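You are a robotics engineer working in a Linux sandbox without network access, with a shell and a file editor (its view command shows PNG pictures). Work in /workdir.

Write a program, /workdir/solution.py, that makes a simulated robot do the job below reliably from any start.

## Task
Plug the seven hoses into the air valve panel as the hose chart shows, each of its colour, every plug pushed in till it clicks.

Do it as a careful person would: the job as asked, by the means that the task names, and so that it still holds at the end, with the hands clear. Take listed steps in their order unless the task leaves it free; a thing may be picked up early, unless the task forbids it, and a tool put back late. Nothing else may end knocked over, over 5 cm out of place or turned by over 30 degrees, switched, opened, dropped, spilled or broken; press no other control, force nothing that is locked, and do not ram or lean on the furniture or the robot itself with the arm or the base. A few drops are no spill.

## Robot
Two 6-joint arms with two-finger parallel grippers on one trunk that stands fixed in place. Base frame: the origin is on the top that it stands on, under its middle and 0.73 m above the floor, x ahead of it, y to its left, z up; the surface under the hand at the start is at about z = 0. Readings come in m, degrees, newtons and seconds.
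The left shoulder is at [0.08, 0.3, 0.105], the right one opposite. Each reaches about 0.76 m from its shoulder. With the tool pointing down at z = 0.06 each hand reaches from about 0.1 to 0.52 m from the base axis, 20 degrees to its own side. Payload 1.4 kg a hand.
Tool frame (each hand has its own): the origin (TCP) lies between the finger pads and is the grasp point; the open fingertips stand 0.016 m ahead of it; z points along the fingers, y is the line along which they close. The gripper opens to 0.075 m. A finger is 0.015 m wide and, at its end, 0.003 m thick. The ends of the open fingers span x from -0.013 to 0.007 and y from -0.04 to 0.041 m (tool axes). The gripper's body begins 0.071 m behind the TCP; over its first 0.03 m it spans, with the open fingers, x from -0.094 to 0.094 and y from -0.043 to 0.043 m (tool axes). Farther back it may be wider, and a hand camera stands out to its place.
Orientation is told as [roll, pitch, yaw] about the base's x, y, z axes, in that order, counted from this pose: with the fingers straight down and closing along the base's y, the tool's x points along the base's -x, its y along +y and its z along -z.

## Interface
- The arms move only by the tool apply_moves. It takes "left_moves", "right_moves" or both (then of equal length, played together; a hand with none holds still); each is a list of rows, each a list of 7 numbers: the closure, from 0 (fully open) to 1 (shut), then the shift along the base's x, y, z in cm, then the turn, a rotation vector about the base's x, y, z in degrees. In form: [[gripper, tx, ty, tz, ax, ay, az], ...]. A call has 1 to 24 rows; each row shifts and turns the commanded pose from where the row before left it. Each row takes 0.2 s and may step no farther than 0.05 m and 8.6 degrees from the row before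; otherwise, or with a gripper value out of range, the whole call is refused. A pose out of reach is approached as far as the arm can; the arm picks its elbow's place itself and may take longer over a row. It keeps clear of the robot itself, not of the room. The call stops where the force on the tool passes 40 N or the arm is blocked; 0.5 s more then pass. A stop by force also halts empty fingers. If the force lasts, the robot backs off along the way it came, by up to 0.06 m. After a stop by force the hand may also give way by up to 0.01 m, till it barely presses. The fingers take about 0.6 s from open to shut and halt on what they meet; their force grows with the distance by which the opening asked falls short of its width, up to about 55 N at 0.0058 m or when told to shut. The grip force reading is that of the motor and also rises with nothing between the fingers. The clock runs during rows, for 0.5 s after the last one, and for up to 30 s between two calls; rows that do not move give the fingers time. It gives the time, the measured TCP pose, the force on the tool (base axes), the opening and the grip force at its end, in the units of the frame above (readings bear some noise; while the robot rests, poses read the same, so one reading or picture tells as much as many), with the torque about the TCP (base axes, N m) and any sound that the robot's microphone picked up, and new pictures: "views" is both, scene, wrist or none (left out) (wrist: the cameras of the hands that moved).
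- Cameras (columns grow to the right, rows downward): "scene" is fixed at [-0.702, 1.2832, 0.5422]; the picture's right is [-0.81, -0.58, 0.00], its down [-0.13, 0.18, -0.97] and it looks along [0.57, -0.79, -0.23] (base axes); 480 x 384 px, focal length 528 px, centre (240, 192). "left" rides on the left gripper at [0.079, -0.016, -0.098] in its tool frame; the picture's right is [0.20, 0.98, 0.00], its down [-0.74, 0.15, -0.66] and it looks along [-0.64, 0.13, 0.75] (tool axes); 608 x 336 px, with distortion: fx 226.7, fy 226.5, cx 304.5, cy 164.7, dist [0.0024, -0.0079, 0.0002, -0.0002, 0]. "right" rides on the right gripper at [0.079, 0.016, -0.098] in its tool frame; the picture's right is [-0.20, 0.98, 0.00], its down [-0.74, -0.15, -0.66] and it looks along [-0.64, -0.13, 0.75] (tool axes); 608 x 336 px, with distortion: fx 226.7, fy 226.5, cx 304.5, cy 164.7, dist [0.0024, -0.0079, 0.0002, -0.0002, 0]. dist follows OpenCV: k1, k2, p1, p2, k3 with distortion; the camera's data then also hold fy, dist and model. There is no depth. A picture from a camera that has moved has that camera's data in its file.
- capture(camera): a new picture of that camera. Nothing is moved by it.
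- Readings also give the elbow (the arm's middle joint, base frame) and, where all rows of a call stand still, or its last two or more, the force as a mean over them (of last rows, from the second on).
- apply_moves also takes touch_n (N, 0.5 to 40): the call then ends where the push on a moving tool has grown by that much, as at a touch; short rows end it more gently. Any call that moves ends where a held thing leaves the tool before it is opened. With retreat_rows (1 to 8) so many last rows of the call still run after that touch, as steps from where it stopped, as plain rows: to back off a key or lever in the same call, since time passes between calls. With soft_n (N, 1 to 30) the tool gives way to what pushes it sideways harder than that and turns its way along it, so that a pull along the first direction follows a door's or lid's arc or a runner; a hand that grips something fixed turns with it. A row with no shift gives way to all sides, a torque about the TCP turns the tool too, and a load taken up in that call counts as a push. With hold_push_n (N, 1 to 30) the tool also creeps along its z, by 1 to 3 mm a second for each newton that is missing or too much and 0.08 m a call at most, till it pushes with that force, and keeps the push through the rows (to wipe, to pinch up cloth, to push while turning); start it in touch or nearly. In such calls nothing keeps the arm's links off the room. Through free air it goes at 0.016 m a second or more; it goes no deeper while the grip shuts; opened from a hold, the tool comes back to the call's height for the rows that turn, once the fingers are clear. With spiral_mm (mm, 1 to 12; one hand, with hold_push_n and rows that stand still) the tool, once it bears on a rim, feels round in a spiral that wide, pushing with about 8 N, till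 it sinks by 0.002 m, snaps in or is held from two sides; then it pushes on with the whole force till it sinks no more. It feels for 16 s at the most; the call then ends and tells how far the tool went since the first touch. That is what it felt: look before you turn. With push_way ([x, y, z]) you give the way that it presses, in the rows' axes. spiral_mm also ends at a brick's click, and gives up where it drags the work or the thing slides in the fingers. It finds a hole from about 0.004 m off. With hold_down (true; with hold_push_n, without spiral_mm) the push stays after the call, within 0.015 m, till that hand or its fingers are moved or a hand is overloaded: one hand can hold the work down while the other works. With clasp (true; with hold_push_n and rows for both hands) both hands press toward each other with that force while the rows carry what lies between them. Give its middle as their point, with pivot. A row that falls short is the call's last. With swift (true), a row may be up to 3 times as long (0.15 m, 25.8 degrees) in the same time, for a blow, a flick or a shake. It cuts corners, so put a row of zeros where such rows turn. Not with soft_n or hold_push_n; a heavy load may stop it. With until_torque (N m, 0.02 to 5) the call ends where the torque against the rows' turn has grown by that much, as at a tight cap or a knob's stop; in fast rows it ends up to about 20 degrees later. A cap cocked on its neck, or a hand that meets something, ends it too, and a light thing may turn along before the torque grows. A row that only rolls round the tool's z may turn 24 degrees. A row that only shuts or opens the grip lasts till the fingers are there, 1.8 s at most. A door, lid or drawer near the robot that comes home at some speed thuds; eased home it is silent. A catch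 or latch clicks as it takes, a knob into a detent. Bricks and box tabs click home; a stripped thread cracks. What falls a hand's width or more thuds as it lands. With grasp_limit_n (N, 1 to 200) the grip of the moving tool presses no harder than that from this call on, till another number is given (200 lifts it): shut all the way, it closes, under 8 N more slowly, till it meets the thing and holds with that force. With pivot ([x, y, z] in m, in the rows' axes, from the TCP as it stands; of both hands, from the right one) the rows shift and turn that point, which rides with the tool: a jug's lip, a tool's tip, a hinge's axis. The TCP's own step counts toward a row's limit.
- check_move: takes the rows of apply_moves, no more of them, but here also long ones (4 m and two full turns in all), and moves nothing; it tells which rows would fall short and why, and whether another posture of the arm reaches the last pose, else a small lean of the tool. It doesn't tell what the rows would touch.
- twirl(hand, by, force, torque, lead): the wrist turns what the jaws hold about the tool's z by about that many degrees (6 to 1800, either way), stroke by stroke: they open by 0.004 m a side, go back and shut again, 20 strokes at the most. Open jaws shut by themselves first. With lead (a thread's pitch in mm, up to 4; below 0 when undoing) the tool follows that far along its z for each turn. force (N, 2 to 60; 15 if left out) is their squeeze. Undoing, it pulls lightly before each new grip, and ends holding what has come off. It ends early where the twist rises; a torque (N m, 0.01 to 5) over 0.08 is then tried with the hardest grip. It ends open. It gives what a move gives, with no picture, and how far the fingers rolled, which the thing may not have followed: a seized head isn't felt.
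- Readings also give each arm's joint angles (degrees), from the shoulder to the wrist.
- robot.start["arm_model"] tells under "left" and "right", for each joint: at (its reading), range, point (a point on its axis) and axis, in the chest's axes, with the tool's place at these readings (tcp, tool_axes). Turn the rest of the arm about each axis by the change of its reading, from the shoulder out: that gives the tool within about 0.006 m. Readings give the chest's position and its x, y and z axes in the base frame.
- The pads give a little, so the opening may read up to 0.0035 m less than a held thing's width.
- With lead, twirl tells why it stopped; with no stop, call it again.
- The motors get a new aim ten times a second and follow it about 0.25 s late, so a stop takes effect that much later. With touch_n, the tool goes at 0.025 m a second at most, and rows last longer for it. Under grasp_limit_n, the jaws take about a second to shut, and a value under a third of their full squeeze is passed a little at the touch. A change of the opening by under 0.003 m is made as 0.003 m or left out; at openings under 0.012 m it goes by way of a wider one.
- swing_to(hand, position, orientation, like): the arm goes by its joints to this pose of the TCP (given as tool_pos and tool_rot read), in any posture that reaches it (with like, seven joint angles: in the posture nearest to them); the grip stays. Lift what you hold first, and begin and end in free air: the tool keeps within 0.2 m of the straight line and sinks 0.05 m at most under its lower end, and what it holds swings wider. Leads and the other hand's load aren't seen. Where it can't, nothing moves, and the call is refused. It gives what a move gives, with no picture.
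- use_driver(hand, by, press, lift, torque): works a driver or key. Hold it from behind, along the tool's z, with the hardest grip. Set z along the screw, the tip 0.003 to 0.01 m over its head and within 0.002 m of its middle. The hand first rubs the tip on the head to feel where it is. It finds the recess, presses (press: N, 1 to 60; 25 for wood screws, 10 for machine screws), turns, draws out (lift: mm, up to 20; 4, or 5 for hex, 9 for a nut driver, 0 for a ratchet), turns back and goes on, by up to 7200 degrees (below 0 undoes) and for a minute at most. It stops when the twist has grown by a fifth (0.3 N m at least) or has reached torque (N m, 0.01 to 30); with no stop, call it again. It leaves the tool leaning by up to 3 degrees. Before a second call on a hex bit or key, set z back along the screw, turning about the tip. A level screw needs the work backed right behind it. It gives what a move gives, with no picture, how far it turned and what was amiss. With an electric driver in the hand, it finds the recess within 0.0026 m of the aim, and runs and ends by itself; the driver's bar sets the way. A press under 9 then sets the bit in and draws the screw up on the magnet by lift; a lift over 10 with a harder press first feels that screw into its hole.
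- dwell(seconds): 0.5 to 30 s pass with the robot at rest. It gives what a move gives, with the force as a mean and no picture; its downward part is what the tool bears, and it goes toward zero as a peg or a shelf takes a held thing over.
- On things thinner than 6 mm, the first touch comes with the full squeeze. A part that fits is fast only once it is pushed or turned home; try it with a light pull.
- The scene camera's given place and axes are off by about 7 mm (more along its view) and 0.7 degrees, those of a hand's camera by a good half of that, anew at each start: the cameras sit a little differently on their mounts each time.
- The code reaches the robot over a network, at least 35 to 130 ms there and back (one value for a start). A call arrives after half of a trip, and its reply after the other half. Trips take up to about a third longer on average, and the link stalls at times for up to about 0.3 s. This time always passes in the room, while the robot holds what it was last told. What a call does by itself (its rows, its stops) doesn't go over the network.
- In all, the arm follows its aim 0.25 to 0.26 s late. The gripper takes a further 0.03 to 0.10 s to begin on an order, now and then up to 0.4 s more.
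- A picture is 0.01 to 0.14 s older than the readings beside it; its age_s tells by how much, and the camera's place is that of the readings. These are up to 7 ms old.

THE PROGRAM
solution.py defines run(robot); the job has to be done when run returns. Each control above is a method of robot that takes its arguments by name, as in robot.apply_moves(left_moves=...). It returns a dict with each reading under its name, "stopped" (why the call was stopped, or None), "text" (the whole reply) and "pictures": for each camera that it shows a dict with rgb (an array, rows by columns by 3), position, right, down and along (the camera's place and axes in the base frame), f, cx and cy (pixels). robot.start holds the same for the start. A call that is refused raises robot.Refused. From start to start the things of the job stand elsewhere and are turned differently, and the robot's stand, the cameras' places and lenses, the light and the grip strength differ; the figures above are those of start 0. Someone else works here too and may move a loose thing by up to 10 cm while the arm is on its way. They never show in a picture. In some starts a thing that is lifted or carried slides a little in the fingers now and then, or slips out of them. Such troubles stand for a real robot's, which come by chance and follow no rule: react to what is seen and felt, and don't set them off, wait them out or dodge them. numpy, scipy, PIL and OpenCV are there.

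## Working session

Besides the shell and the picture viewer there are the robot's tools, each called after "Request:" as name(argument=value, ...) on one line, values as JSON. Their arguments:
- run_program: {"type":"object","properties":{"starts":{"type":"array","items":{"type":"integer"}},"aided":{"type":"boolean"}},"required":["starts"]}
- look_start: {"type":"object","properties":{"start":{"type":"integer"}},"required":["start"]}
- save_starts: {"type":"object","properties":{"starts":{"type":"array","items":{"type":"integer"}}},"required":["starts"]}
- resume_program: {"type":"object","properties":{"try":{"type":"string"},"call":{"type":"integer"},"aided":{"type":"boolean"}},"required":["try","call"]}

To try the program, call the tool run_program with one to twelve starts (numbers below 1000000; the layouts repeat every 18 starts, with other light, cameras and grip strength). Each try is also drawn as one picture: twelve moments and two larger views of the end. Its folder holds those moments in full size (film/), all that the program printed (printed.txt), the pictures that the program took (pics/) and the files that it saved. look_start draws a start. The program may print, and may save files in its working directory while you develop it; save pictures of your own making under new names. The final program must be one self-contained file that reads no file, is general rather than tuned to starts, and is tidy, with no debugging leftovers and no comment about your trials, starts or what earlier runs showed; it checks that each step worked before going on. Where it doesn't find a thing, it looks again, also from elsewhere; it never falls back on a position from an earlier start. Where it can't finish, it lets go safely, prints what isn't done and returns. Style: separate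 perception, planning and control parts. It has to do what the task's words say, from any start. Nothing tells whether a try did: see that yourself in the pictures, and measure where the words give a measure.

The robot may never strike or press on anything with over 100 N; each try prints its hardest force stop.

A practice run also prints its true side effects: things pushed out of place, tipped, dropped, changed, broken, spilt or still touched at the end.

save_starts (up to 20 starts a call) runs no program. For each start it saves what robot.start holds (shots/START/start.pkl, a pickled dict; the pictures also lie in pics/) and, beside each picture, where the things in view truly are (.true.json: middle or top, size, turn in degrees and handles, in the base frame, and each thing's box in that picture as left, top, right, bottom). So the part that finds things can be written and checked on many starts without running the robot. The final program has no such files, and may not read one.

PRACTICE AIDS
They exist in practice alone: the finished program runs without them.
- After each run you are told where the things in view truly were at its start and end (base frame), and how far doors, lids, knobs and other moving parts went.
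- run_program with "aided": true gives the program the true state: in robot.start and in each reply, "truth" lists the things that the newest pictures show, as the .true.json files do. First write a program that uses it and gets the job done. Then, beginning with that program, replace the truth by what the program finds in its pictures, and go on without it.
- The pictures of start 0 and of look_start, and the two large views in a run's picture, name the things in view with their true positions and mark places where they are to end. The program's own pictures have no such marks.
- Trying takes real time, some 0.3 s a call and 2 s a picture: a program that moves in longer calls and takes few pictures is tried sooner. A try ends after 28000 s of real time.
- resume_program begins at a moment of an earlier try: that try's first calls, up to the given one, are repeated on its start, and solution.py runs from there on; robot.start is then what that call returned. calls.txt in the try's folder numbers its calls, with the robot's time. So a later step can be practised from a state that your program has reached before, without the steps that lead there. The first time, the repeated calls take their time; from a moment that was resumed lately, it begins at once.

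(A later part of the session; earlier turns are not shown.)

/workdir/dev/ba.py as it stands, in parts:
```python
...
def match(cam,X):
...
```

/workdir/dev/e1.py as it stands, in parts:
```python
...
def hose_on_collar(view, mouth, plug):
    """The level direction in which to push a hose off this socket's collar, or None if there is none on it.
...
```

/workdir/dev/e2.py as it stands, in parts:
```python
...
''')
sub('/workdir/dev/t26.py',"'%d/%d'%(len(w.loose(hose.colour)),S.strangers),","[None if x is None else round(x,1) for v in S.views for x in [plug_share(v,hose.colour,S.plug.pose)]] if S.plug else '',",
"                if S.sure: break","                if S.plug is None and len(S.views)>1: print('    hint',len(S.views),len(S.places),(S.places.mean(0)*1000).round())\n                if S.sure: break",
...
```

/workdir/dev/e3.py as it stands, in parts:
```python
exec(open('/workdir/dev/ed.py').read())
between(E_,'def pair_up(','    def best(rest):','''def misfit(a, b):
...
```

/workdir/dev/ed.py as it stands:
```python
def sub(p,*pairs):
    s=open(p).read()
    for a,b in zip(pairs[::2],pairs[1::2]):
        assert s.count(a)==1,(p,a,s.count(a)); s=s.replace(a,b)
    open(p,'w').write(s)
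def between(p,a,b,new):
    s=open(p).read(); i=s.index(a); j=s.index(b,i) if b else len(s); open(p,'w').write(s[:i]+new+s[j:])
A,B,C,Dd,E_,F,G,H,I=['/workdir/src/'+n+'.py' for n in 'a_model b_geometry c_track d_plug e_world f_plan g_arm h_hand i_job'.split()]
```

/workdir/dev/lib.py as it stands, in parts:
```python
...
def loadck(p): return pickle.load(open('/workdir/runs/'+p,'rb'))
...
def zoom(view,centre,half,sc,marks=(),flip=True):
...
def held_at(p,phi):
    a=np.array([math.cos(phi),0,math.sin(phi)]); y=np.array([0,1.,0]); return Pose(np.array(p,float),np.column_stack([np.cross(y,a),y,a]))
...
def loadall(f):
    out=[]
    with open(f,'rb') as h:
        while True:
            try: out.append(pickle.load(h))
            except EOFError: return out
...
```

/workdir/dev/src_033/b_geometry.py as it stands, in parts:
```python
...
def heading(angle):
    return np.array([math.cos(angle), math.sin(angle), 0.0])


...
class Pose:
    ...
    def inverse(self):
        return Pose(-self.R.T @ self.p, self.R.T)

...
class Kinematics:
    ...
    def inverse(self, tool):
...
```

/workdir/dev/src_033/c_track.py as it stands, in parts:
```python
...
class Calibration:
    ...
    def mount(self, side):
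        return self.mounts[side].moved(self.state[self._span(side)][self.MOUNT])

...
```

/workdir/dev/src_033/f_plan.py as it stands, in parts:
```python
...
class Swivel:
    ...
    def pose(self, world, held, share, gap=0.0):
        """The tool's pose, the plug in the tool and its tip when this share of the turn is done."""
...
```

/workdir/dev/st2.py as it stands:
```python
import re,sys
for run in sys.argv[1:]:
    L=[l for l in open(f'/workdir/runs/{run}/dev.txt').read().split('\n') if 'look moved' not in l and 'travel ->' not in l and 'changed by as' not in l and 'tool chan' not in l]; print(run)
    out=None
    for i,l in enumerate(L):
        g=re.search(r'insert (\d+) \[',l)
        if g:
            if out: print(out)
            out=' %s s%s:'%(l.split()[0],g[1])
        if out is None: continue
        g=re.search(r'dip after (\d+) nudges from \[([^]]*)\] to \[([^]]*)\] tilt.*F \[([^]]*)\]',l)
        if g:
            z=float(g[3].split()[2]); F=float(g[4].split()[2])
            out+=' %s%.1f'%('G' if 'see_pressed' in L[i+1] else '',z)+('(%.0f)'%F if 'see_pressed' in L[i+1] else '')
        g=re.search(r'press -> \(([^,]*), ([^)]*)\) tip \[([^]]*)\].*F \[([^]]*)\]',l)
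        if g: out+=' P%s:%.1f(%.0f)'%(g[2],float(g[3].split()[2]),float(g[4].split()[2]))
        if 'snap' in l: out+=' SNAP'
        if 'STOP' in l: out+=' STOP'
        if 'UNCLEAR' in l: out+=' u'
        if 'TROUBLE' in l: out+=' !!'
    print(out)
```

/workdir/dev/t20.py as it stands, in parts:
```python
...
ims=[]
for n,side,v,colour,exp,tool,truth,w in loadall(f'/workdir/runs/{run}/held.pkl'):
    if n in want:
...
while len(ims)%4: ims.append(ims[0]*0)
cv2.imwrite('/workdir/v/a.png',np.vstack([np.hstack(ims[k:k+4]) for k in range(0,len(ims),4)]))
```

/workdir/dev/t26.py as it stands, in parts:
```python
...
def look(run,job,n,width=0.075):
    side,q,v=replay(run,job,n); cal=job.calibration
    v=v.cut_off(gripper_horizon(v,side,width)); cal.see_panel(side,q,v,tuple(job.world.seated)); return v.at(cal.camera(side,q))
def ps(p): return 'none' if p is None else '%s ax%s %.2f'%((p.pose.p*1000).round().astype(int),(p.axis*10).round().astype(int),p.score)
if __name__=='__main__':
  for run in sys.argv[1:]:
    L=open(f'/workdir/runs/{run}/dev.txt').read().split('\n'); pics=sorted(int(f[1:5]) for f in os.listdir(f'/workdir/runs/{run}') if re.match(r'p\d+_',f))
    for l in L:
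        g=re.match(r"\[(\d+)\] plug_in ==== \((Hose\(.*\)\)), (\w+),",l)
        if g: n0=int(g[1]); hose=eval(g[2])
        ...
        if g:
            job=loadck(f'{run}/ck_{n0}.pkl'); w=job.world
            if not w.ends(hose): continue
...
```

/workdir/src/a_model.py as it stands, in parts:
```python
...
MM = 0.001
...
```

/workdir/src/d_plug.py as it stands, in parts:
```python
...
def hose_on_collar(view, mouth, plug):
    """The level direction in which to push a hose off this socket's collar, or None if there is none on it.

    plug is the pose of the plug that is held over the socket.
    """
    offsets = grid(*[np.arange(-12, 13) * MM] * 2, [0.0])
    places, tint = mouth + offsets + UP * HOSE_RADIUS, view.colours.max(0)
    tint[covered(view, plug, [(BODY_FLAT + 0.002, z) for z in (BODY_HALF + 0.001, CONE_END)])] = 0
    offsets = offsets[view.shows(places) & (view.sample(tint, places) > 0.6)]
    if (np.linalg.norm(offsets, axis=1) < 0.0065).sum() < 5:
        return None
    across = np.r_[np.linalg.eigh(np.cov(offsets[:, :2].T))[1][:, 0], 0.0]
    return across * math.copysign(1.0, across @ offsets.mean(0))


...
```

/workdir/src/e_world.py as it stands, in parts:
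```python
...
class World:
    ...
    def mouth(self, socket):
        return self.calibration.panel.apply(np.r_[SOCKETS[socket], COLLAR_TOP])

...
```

```bash
cd /workdir; python3 dev/st2.py 033_start38 033_start46 033_start52 033_start36 | cut -c1-200; grep -h -A1 "HELD UP" runs/033*/dev.txt | cut -c1-260
```

```text
033_start38
 [27] s5: G-2.6(4) -1.6 -3.8 SNAP P20:-18.1(26) P0:-14.1(3) !!
 [57] s5: u G-2.5(3) -1.8 -4.5 SNAP P20:-19.0(25) P0:-14.5(5) !! !! STOP !!
 [146] s2: !! u
 [185] s1: u -6.8 u -6.4 u -9.7 u G-1.3(1) u -7.5 P20:-26.3(22) P27:-30.4(26) P3:-18.7(-2) u P27:-29.0(23) P0:-23.8(-1) !! !!
 [261] s6: -5.5 G-4.4(1) -3.1 -3.6 P20:-9.9(32) P27:-10.4(37) P3:-3.8(8) P27:-37.0(18) P0:-29.0(-2) !! STOP !!
 [331] s13: G2.2(4) -2.3 -4.6 SNAP P20:-16.2(24) P0:-13.7(-1)
 [382] s11: G-0.3(4) -0.3 -0.8 -1.3 -5.0 SNAP P20:-17.8(24) P0:-14.0(3)
 [422] s5: u G-2.4(2) -1.7 -4.6 SNAP P20:-18.5(26) P0:-13.9(4)
 [472] s10: G-2.2(6) -2.0 -5.8 SNAP P20:-18.2(26) P0:-14.0(5)
 [509] s7: !! !!
 [588] s7: G-2.7(3) -2.4 -4.6 SNAP P20:-17.6(26) P0:-14.6(1) u
 [628] s8: u -12.9 -8.6 u G0.6(1) -0.1 -5.2 P20:-19.8(20) P27:-22.5(27) P3:-9.1(-1) u P27:-26.9(26) P0:-16.9(-1) !!
 [696] s8: G3.0(6) -2.1 -4.9 P20:-18.8(28) P27:-19.7(37) P3:-11.3(4) u P27:-19.1(31) P0:-10.7(2) !!
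 [761] s8: G-0.2(7) -1.6 -1.9 -1.9 -2.4 -1.7 -2.1 -3.5 SNAP P20:-19.0(25) P0:-14.2(1)
 [810] s2: !!
 [833] s2: G-1.6(2) -1.1 -3.7 SNAP P20:-17.3(25) P0:-14.0(4)
 [876] s9: G0.2(3) -1.7 -5.0 SNAP P20:-20.4(26) P0:-14.2(4) u u u u u !!
 [965] s1: G-1.7(3) -1.6 -4.0 SNAP P20:-16.9(24) P0:-13.1(1) !! u
 [1028] s4: u u
 [1038] s4: G-4.4(3) -2.0 -4.0 SNAP P20:-16.5(26) P0:-13.6(2) !!
 [1115] s3: !! !! !! !! !! !! !! !! !! !! !! !! !! !! !! !! !!
 [1154] s3: G-0.3(4) -1.8 -5.4 STOP SNAP P20:-13.1(2) P0:-12.6(3)
 [1196] s6: G-3.3(9) -1.1 -1.8 -0.9 -1.7 3.2 -4.1 P20:-14.6(23) SNAP P27:-23.7(28) P0:-13.7(4)
033_start46
 [37] s3: G-1.5(3) -2.5 -4.2 SNAP P20:-18.3(25) P0:-13.3(2)
 [75] s12: G-1.7(4) -2.2 -5.2 SNAP P20:-19.9(25) P0:-14.4(4)
 [100] s14: u G-1.0(5) -3.1 -5.5 SNAP P20:-20.3(25) P0:-14.8(4) !! !! !! !! !! !! !! !! !!
 [640] s5: G-3.1(4) -0.8 -0.8 -1.3 -4.8 SNAP P20:-21.0(26) P0:-13.8(3)
 [682] s10: G-2.3(5) -2.4 -5.2 SNAP P20:-19.3(24) P0:-13.8(2)
 [714] s7: G-1.6(5) -3.5 STOP SNAP P20:-14.1(3) P0:-13.8(3)
 [753] s8: G0.8(4) -2.9 -5.6 SNAP P20:-19.3(27) P0:-14.4(7)
 [784] s2: G-0.8(5) -1.2 -1.9 -3.0 -6.8 SNAP P20:-19.0(25) P0:-13.6(1)
 [819] s9: u G2.7(9) u 2.9 2.5 -3.4 SNAP P20:-16.9(36) P0:-9.9(14)
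 [865] s4: G-2.0(6) -3.5 SNAP P20:-18.1(23) P0:-13.5(2)
 [903] s1: G-0.5(6) -3.4 P20:-16.4(24) SNAP P27:-18.9(30) P0:-11.1(-1)
 [935] s6: G-3.0(3) 0.1 0.1 -0.0 -0.2 -2.7 -4.7 SNAP P20:-19.4(23) P0:-12.6(2) u u
 [1007] s3: G3.1(10) u -4.0 STOP SNAP P20:-13.4(4) P0:-13.0(2) !! !!
 [1131] s13: G-3.3(1) -0.7 -0.3 -0.3 -0.7 -0.1 0.1 1.5 -3.2 SNAP P20:-17.5(23) P0:-12.3(0) !! !! !!
 [1254] s13: u G-2.2(2) u 0.2 -0.4 -1.4 -4.3 SNAP P20:-18.9(24) P0:-13.5(3) !!
 [1318] s11: u G0.6(4) u -2.8 -4.9 SNAP P20:-19.0(26) P0:-14.0(5)
033_start52
 [28] s5: u G0.4(6) -2.9 -4.9 SNAP P20:-19.9(25) P0:-13.7(4) !!
 [74] s5: u G-0.8(5) u -3.4 SNAP P20:-17.8(22) P0:-13.5(0)
 [116] s12: G4.1(7) -1.8 -5.9 STOP SNAP P20:-13.4(4) P0:-12.8(2)
 [143] s14: u G-3.9(3) -1.0 -1.3 -0.7 -0.7 -1.0 -1.7 -0.9 -2.0 -0.8 -1.4 -1.0 -1.9 G-1.5(5) -1.2 -1.9 -1.2 -1.9 -3.6 STOP SNAP P20:-13.7(3) P0:-13.2(4) u u u u u
 [246] s13: !! !! !!
 [398] s13: !! !! u
 [427] s13: !! !! !! !! !! !!
 [473] s5: G-2.5(4) -3.4 SNAP P20:-18.4(22) P0:-13.2(-1)
 [513] s10: G-2.2(5) -2.5 -4.7 STOP SNAP P20:-13.5(6) P0:-13.2(4)
 [550] s7: G-2.3(3) -1.7 -3.9 P20:-15.4(27) P27:-18.0(33) P3:-9.9(0) u STOP SNAP P27:-12.8(6) P0:-12.2(4) !!
 [587] s7: u G-1.4(4) -3.3 -4.9 STOP SNAP P20:-13.4(5) P0:-12.7(4) u
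 [633] s8: u u u
 [643] s8:
 [645] s8: G1.2(7) -3.3 -4.6 SNAP P20:-16.7(25) P0:-13.8(1)
 [680] s2: G-1.7(2) -2.9 -3.9 SNAP P20:-16.9(24) P0:-12.5(1)
 [726] s9: G-2.1(4) -3.0 -5.2 SNAP P20:-18.3(24) P0:-13.7(2)
 [758] s4: G-2.3(4) -2.2 -4.7 SNAP P20:-18.9(25) P0:-13.2(3) !!
 [817] s1: G1.9(9) -3.6 SNAP P20:-17.3(26) P0:-13.0(1) !!
 [855] s6: G-1.5(5) -1.5 -5.2 SNAP P20:-19.7(27) P0:-13.3(5) u u u u u
 [917] s3: G-1.0(7) -3.8 SNAP P20:-17.5(23) P0:-13.1(0) !! !! !! !! !! !! !! !! !! !! !! !! !! !! !! !! !! !!
033_start36
 [26] s1:
 [29] s1: G-0.7(3) -1.4 -4.5 SNAP P20:-18.2(25) P0:-13.8(6) u
 [68] s12: G-3.2(1) 0.9 -4.7 SNAP P20:-19.1(25) P0:-14.7(1)
 [97] s14: !! !! !!
 [160] s6: u G-3.4(2) -1.2 -1.6 -3.2 -3.6 P20:-15.4(29) P27:-16.9(32) P3:-8.5(2) SNAP P27:-23.9(25) P0:-14.8(0) !!
 [205] s6: G-1.4(5) -2.6 -5.1 SNAP P20:-19.9(26) P0:-13.4(2)
 [248] s12: G2.5(5) 1.8 -4.5 SNAP P20:-18.4(24) P0:-14.2(5)
 [274] s14:
 [276] s14: G-2.8(6) -0.3 -3.2 -5.2 SNAP P20:-19.2(23) P0:-13.8(1)
 [321] s13: u G-2.2(4) 1.1 -2.3 -2.1 -5.9 SNAP P20:-19.1(25) P0:-14.5(4) !!
 [381] s11: u G-3.6(4) 0.6 -4.9 SNAP P20:-19.0(24) P0:-13.7(1)
 [413] s5: u G-3.4(6) -2.1 -4.6 SNAP P20:-17.7(24) P0:-13.6(4) u u u
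 [467] s10: G0.4(4) -3.1 -5.0 SNAP P20:-20.7(24) P0:-14.3(3)
 [497] s7: u G-2.4(3) -2.6 -4.6 SNAP P20:-18.5(26) P0:-14.3(3)
 [538] s8: G-0.7(4) -1.3 -2.1 -1.4 -2.4 -1.4 -5.8 SNAP P20:-23.6(26) P0:-14.0(8)
 [583] s2: G-1.7(3) -2.4 -4.1 SNAP P20:-17.8(25) P0:-13.9(2) !!
 [659] s9: G-1.5(2) u -1.7 -2.8 1.0 -4.8 STOP SNAP P20:-13.5(3) P0:-12.8(4)
 [701] s1: G-0.4(3) -1.4 -4.9 SNAP P20:-18.7(24) P0:-14.1(2) u
 [741] s4: !! !! u u
 [796] s4: G0.9(4) -1.5 -3.9 SNAP P20:-17.9(24) P0:-12.8(6)
 [829] s6: G-1.6(6) -3.8 SNAP P20:-18.4(22) P0:-13.9(-0)
 [876] s3: G3.0(8) u -3.1 -5.0 SNAP P20:-19.2(25) P0:-13.9(3)
[355]     HELD UP q [11.9 60.5 25.4 77.1 82.7 24.1] goal [12.1 57.3 34.4 71.3 82.1 24.4] from [ 21.5  27.9  71.   57.8  88.5 -76.2] 16 "time_s: 649.3\nleft_tool_pos: [0.561, 0.1543, 0.0743]\nleft_tool_rot: [-13.6, -12.5, 12.6]\nleft_contact_force: [-0.1, -0.1,
[355]     TROUBLE run the left arm was held up
--
[743]     HELD UP q [ 60.1  36.7  62.2  80.3  92.6 -76. ] goal [ 60.4  36.9  61.5  79.5  93.3 -85.8] from [59.4 23.7 78.8 72.1 97.9 63.4] 26 "time_s: 1315.1\nleft_tool_pos: [0.2183, 0.4498, 0.1875]\nleft_tool_rot: [-3.5, -21.8, 49.5]\nleft_contact_force: [0.5,
[743]     TROUBLE run the right arm was held up
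--
[132]    HELD UP q [ 23.7  -2.4 120.1  57.   73.9 -67.2] goal [ 20.2  -4.1 122.3  56.4  69.5 -69.9] from [ 35.1  11.  115.7  63.6 100.  -55.3] 21 "time_s: 258.5\nleft_tool_pos: [0.2947, 0.1893, 0.0628]\nleft_tool_rot: [-1.3, -16.9, -91.4]\nleft_contact_force: 
[132]    TROUBLE run the left arm was held up
--
[314]    HELD UP q [ 49.8   0.4 117.5  46.6 106.1  47.2] goal [ 50.    0.5 117.5  50.7 103.2  46.9] from [37.5 26.8 95.9 76.9 74.7 34.2] 21 "time_s: 595.9\nleft_tool_pos: [0.2668, 0.0788, 0.0657]\nleft_tool_rot: [-0.9, -22.2, -0.2]\nleft_contact_force: [0.9, -
[314]    TROUBLE run the left arm was held up
--
[1222]     HELD UP q [ 44.1  54.8  47.3  57.4  90.  -23. ] goal [ 44.3  53.5  49.3  63.5  90.5 -22.7] from [ 44.4  52.9  50.4  64.5  90.6 -22.7] 2 "time_s: 1976.5\nleft_tool_pos: [0.2162, 0.448, 0.1906]\nleft_tool_rot: [2.0, -19.7, 44.0]\nleft_contact_force: [
[1222]     TROUBLE run the right arm was held up
--
[247]     HELD UP q [ -39.4   28.1   76.9   69.5   71.4 -101.8] goal [ -42.2   28.9   74.3   59.8   81.1 -103.7] from [ -18.2   13.6   83.2   76.9   79.2 -106.9] 8 "time_s: 397.8\nleft_tool_pos: [0.3995, 0.5627, 0.0888]\nleft_tool_rot: [9.5, -16.9, -64.8]\nlef
[247]     TROUBLE run the left arm was held up
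--
[400]     HELD UP q [-32.7  49.   40.8  80.7  79.5 -27.1] goal [-36.5  49.9  37.7  70.1  89.  -31. ] from [ -13.9   16.6   84.4   74.2   91.3 -101.8] 17 "time_s: 607.3\nleft_tool_pos: [0.4573, 0.543, 0.0952]\nleft_tool_rot: [-4.9, -13.3, 5.3]\nleft_contact_for
[400]     TROUBLE run the left arm was held up
--
[401]     HELD UP q [-37.6  34.2  72.8  70.4  68.7 -99. ] goal [-31.1  35.7  69.7  72.2  90.8 -90.1] from [-32.6  47.5  44.   79.7  80.8 -34.1] 9 "time_s: 610.3\nleft_tool_pos: [0.4195, 0.5514, 0.065]\nleft_tool_rot: [6.2, -20.6, -63.0]\nleft_contact_force: [3
[401]     TROUBLE run the left arm was held up
--
[429]     HELD UP q [-53.7  20.4  82.5  83.5  77.3  17.3] goal [-57.8  19.8  82.1  75.6  90.6  13.4] from [ -13.5   11.3   86.    74.9   88.6 -102. ] 21 "time_s: 662.6\nleft_tool_pos: [0.2751, 0.5099, 0.129]\nleft_tool_rot: [-10.2, 9.9, 70.9]\nleft_contact_for
[429]     TROUBLE run the left arm was held up
--
[430]     HELD UP q [-46.3  15.1 102.2  57.9  87.6  12.9] goal [-45.2  18.7  94.8  64.   90.7  15.8] from [-49.5  19.2  85.8  77.1  84.   16.6] 3 "time_s: 664.6\nleft_tool_pos: [0.2874, 0.5132, 0.0583]\nleft_tool_rot: [-3.4, -4.1, 59.2]\nleft_contact_force: [6
[430]     TROUBLE run the left arm was held up
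```

```bash
cd /workdir; cat > dev/t27.py <<'EOF'
exec(open('/workdir/dev/t26.py').read().split("if __name__")[0])
ims=[]
for run in sys.argv[1:]:
    L=open(f'/workdir/runs/{run}/dev.txt').read().split('\n'); H={h[0]:h for h in loadall(f'/workdir/runs/{run}/held.pkl')}
    want=None; cnt=0
    for l in L:
        g=re.match(r"\[(\d+)\] plug_in ====",l)
        if g: n0=int(g[1])
        g=re.match(r"\[(\d+)\] +insert (\d+) \[",l)
        if g: want=int(g[2])
        g=re.match(r"\[(\d+)\] +measure_held -> p\[([^]]*)\] phi (\S+)",l)
        if g and want:
            n=int(g[1]); job=loadck(f'{run}/ck_{n0}.pkl'); h=H[n]
            v=look(run,job,n,h[7]); T=v.pose@job.calibration.mount(h[1]).inverse()
            held=held_at(np.array(g[2].split(),float)/1000,math.radians(float(g[3])))
            m=job.world.mouth(want); way=hose_on_collar(v,m,T@held); cnt+=1
            if way is not None:
                print(run,n,want,way)
                im=zoom(v,m,34,3,[(m+np.array([heading(a) for a in np.arange(12)*np.pi/6])*0.0065,(0,255,0)),(m+np.outer(np.arange(8,20,2)*MM,way),(255,0,255))])
                cv2.putText(im,'%s %d'%(run[-2:],n),(2,14),0,0.5,(255,255,255),1); ims.append(im)
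            want=None
    print(run,cnt)
while len(ims)%6: ims.append(0*ims[0])
cv2.imwrite('/workdir/v/a.png',np.vstack([np.hstack(ims[i:i+6]) for i in range(0,len(ims),6)]))
EOF
python3 dev/t27.py 033_start38 033_start46 033_start52 033_start36
```

```text
033_start38 188 1 [ 0.03 -1.    0.  ]
033_start38 631 8 [ 0.36  0.93 -0.  ]
033_start38 698 8 [ 0.98  0.21 -0.  ]
033_start38 764 8 [-0.97  0.22  0.  ]
033_start38 879 9 [-1.   -0.02  0.  ]
033_start38 23
033_start46 905 1 [ 0.85  0.52 -0.  ]
033_start46 1257 13 [ 0.7   0.71 -0.  ]
033_start46 1320 11 [-0.99 -0.12  0.  ]
033_start46 16
033_start52 20
033_start36 501 7 [ 0.45  0.89 -0.  ]
033_start36 661 9 [ 0.92 -0.39 -0.  ]
033_start36 21
```

View /workdir/v/a.png

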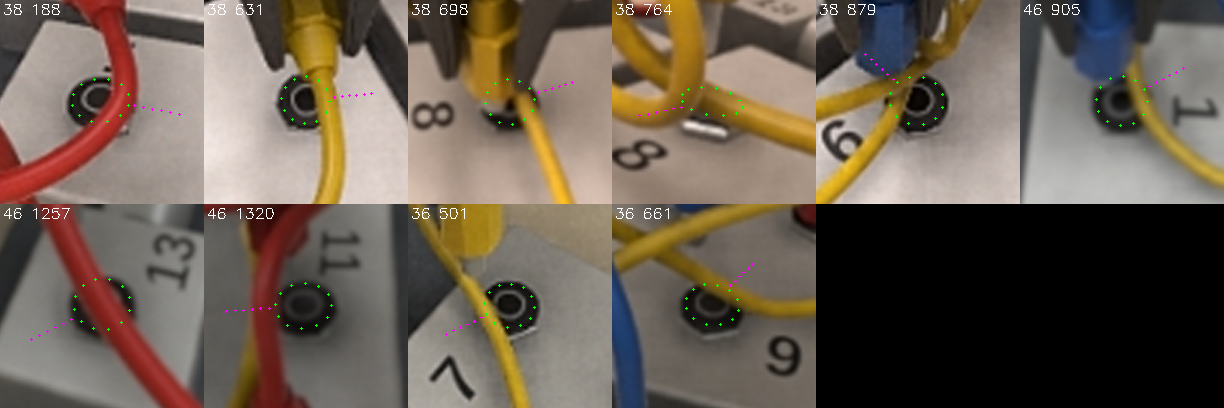

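```bash
cd /workdir; cat > /tmp/e1.py <<'EOF'
exec(open('/workdir/dev/ed.py').read())
sub(Dd,'''    across = np.r_[np.linalg.eigh(np.cov(offsets[:, :2].T))[1][:, 0], 0.0]
    return across * math.copysign(1.0, across @ offsets.mean(0))
''','''    spreads, axes = np.linalg.eigh(np.cov(offsets[:, :2].T))
    print(np.sqrt(spreads)*1000)
    across = np.r_[axes[:, 0], 0.0]
    return across * math.copysign(1.0, across @ offsets.mean(0))
''')
EOF
python3 /tmp/e1.py; python3 dev/t27.py 033_start38 033_start46 033_start36
```

```text
[2.25 7.21]
033_start38 188 1 [ 0.03 -1.    0.  ]
[1.9  4.01]
033_start38 631 8 [ 0.36  0.93 -0.  ]
[1.78 3.26]
033_start38 698 8 [ 0.98  0.21 -0.  ]
[4.55 7.43]
033_start38 764 8 [-0.97  0.22  0.  ]
[3.79 6.83]
033_start38 879 9 [-1.   -0.02  0.  ]
033_start38 23
[1.47 5.23]
033_start46 905 1 [ 0.85  0.52 -0.  ]
[2.21 8.94]
033_start46 1257 13 [ 0.7   0.71 -0.  ]
[1.95 5.96]
033_start46 1320 11 [-0.99 -0.12  0.  ]
033_start46 16
[1.43 6.51]
033_start36 501 7 [ 0.45  0.89 -0.  ]
[1.91 7.39]
033_start36 661 9 [ 0.92 -0.39 -0.  ]
033_start36 21
```

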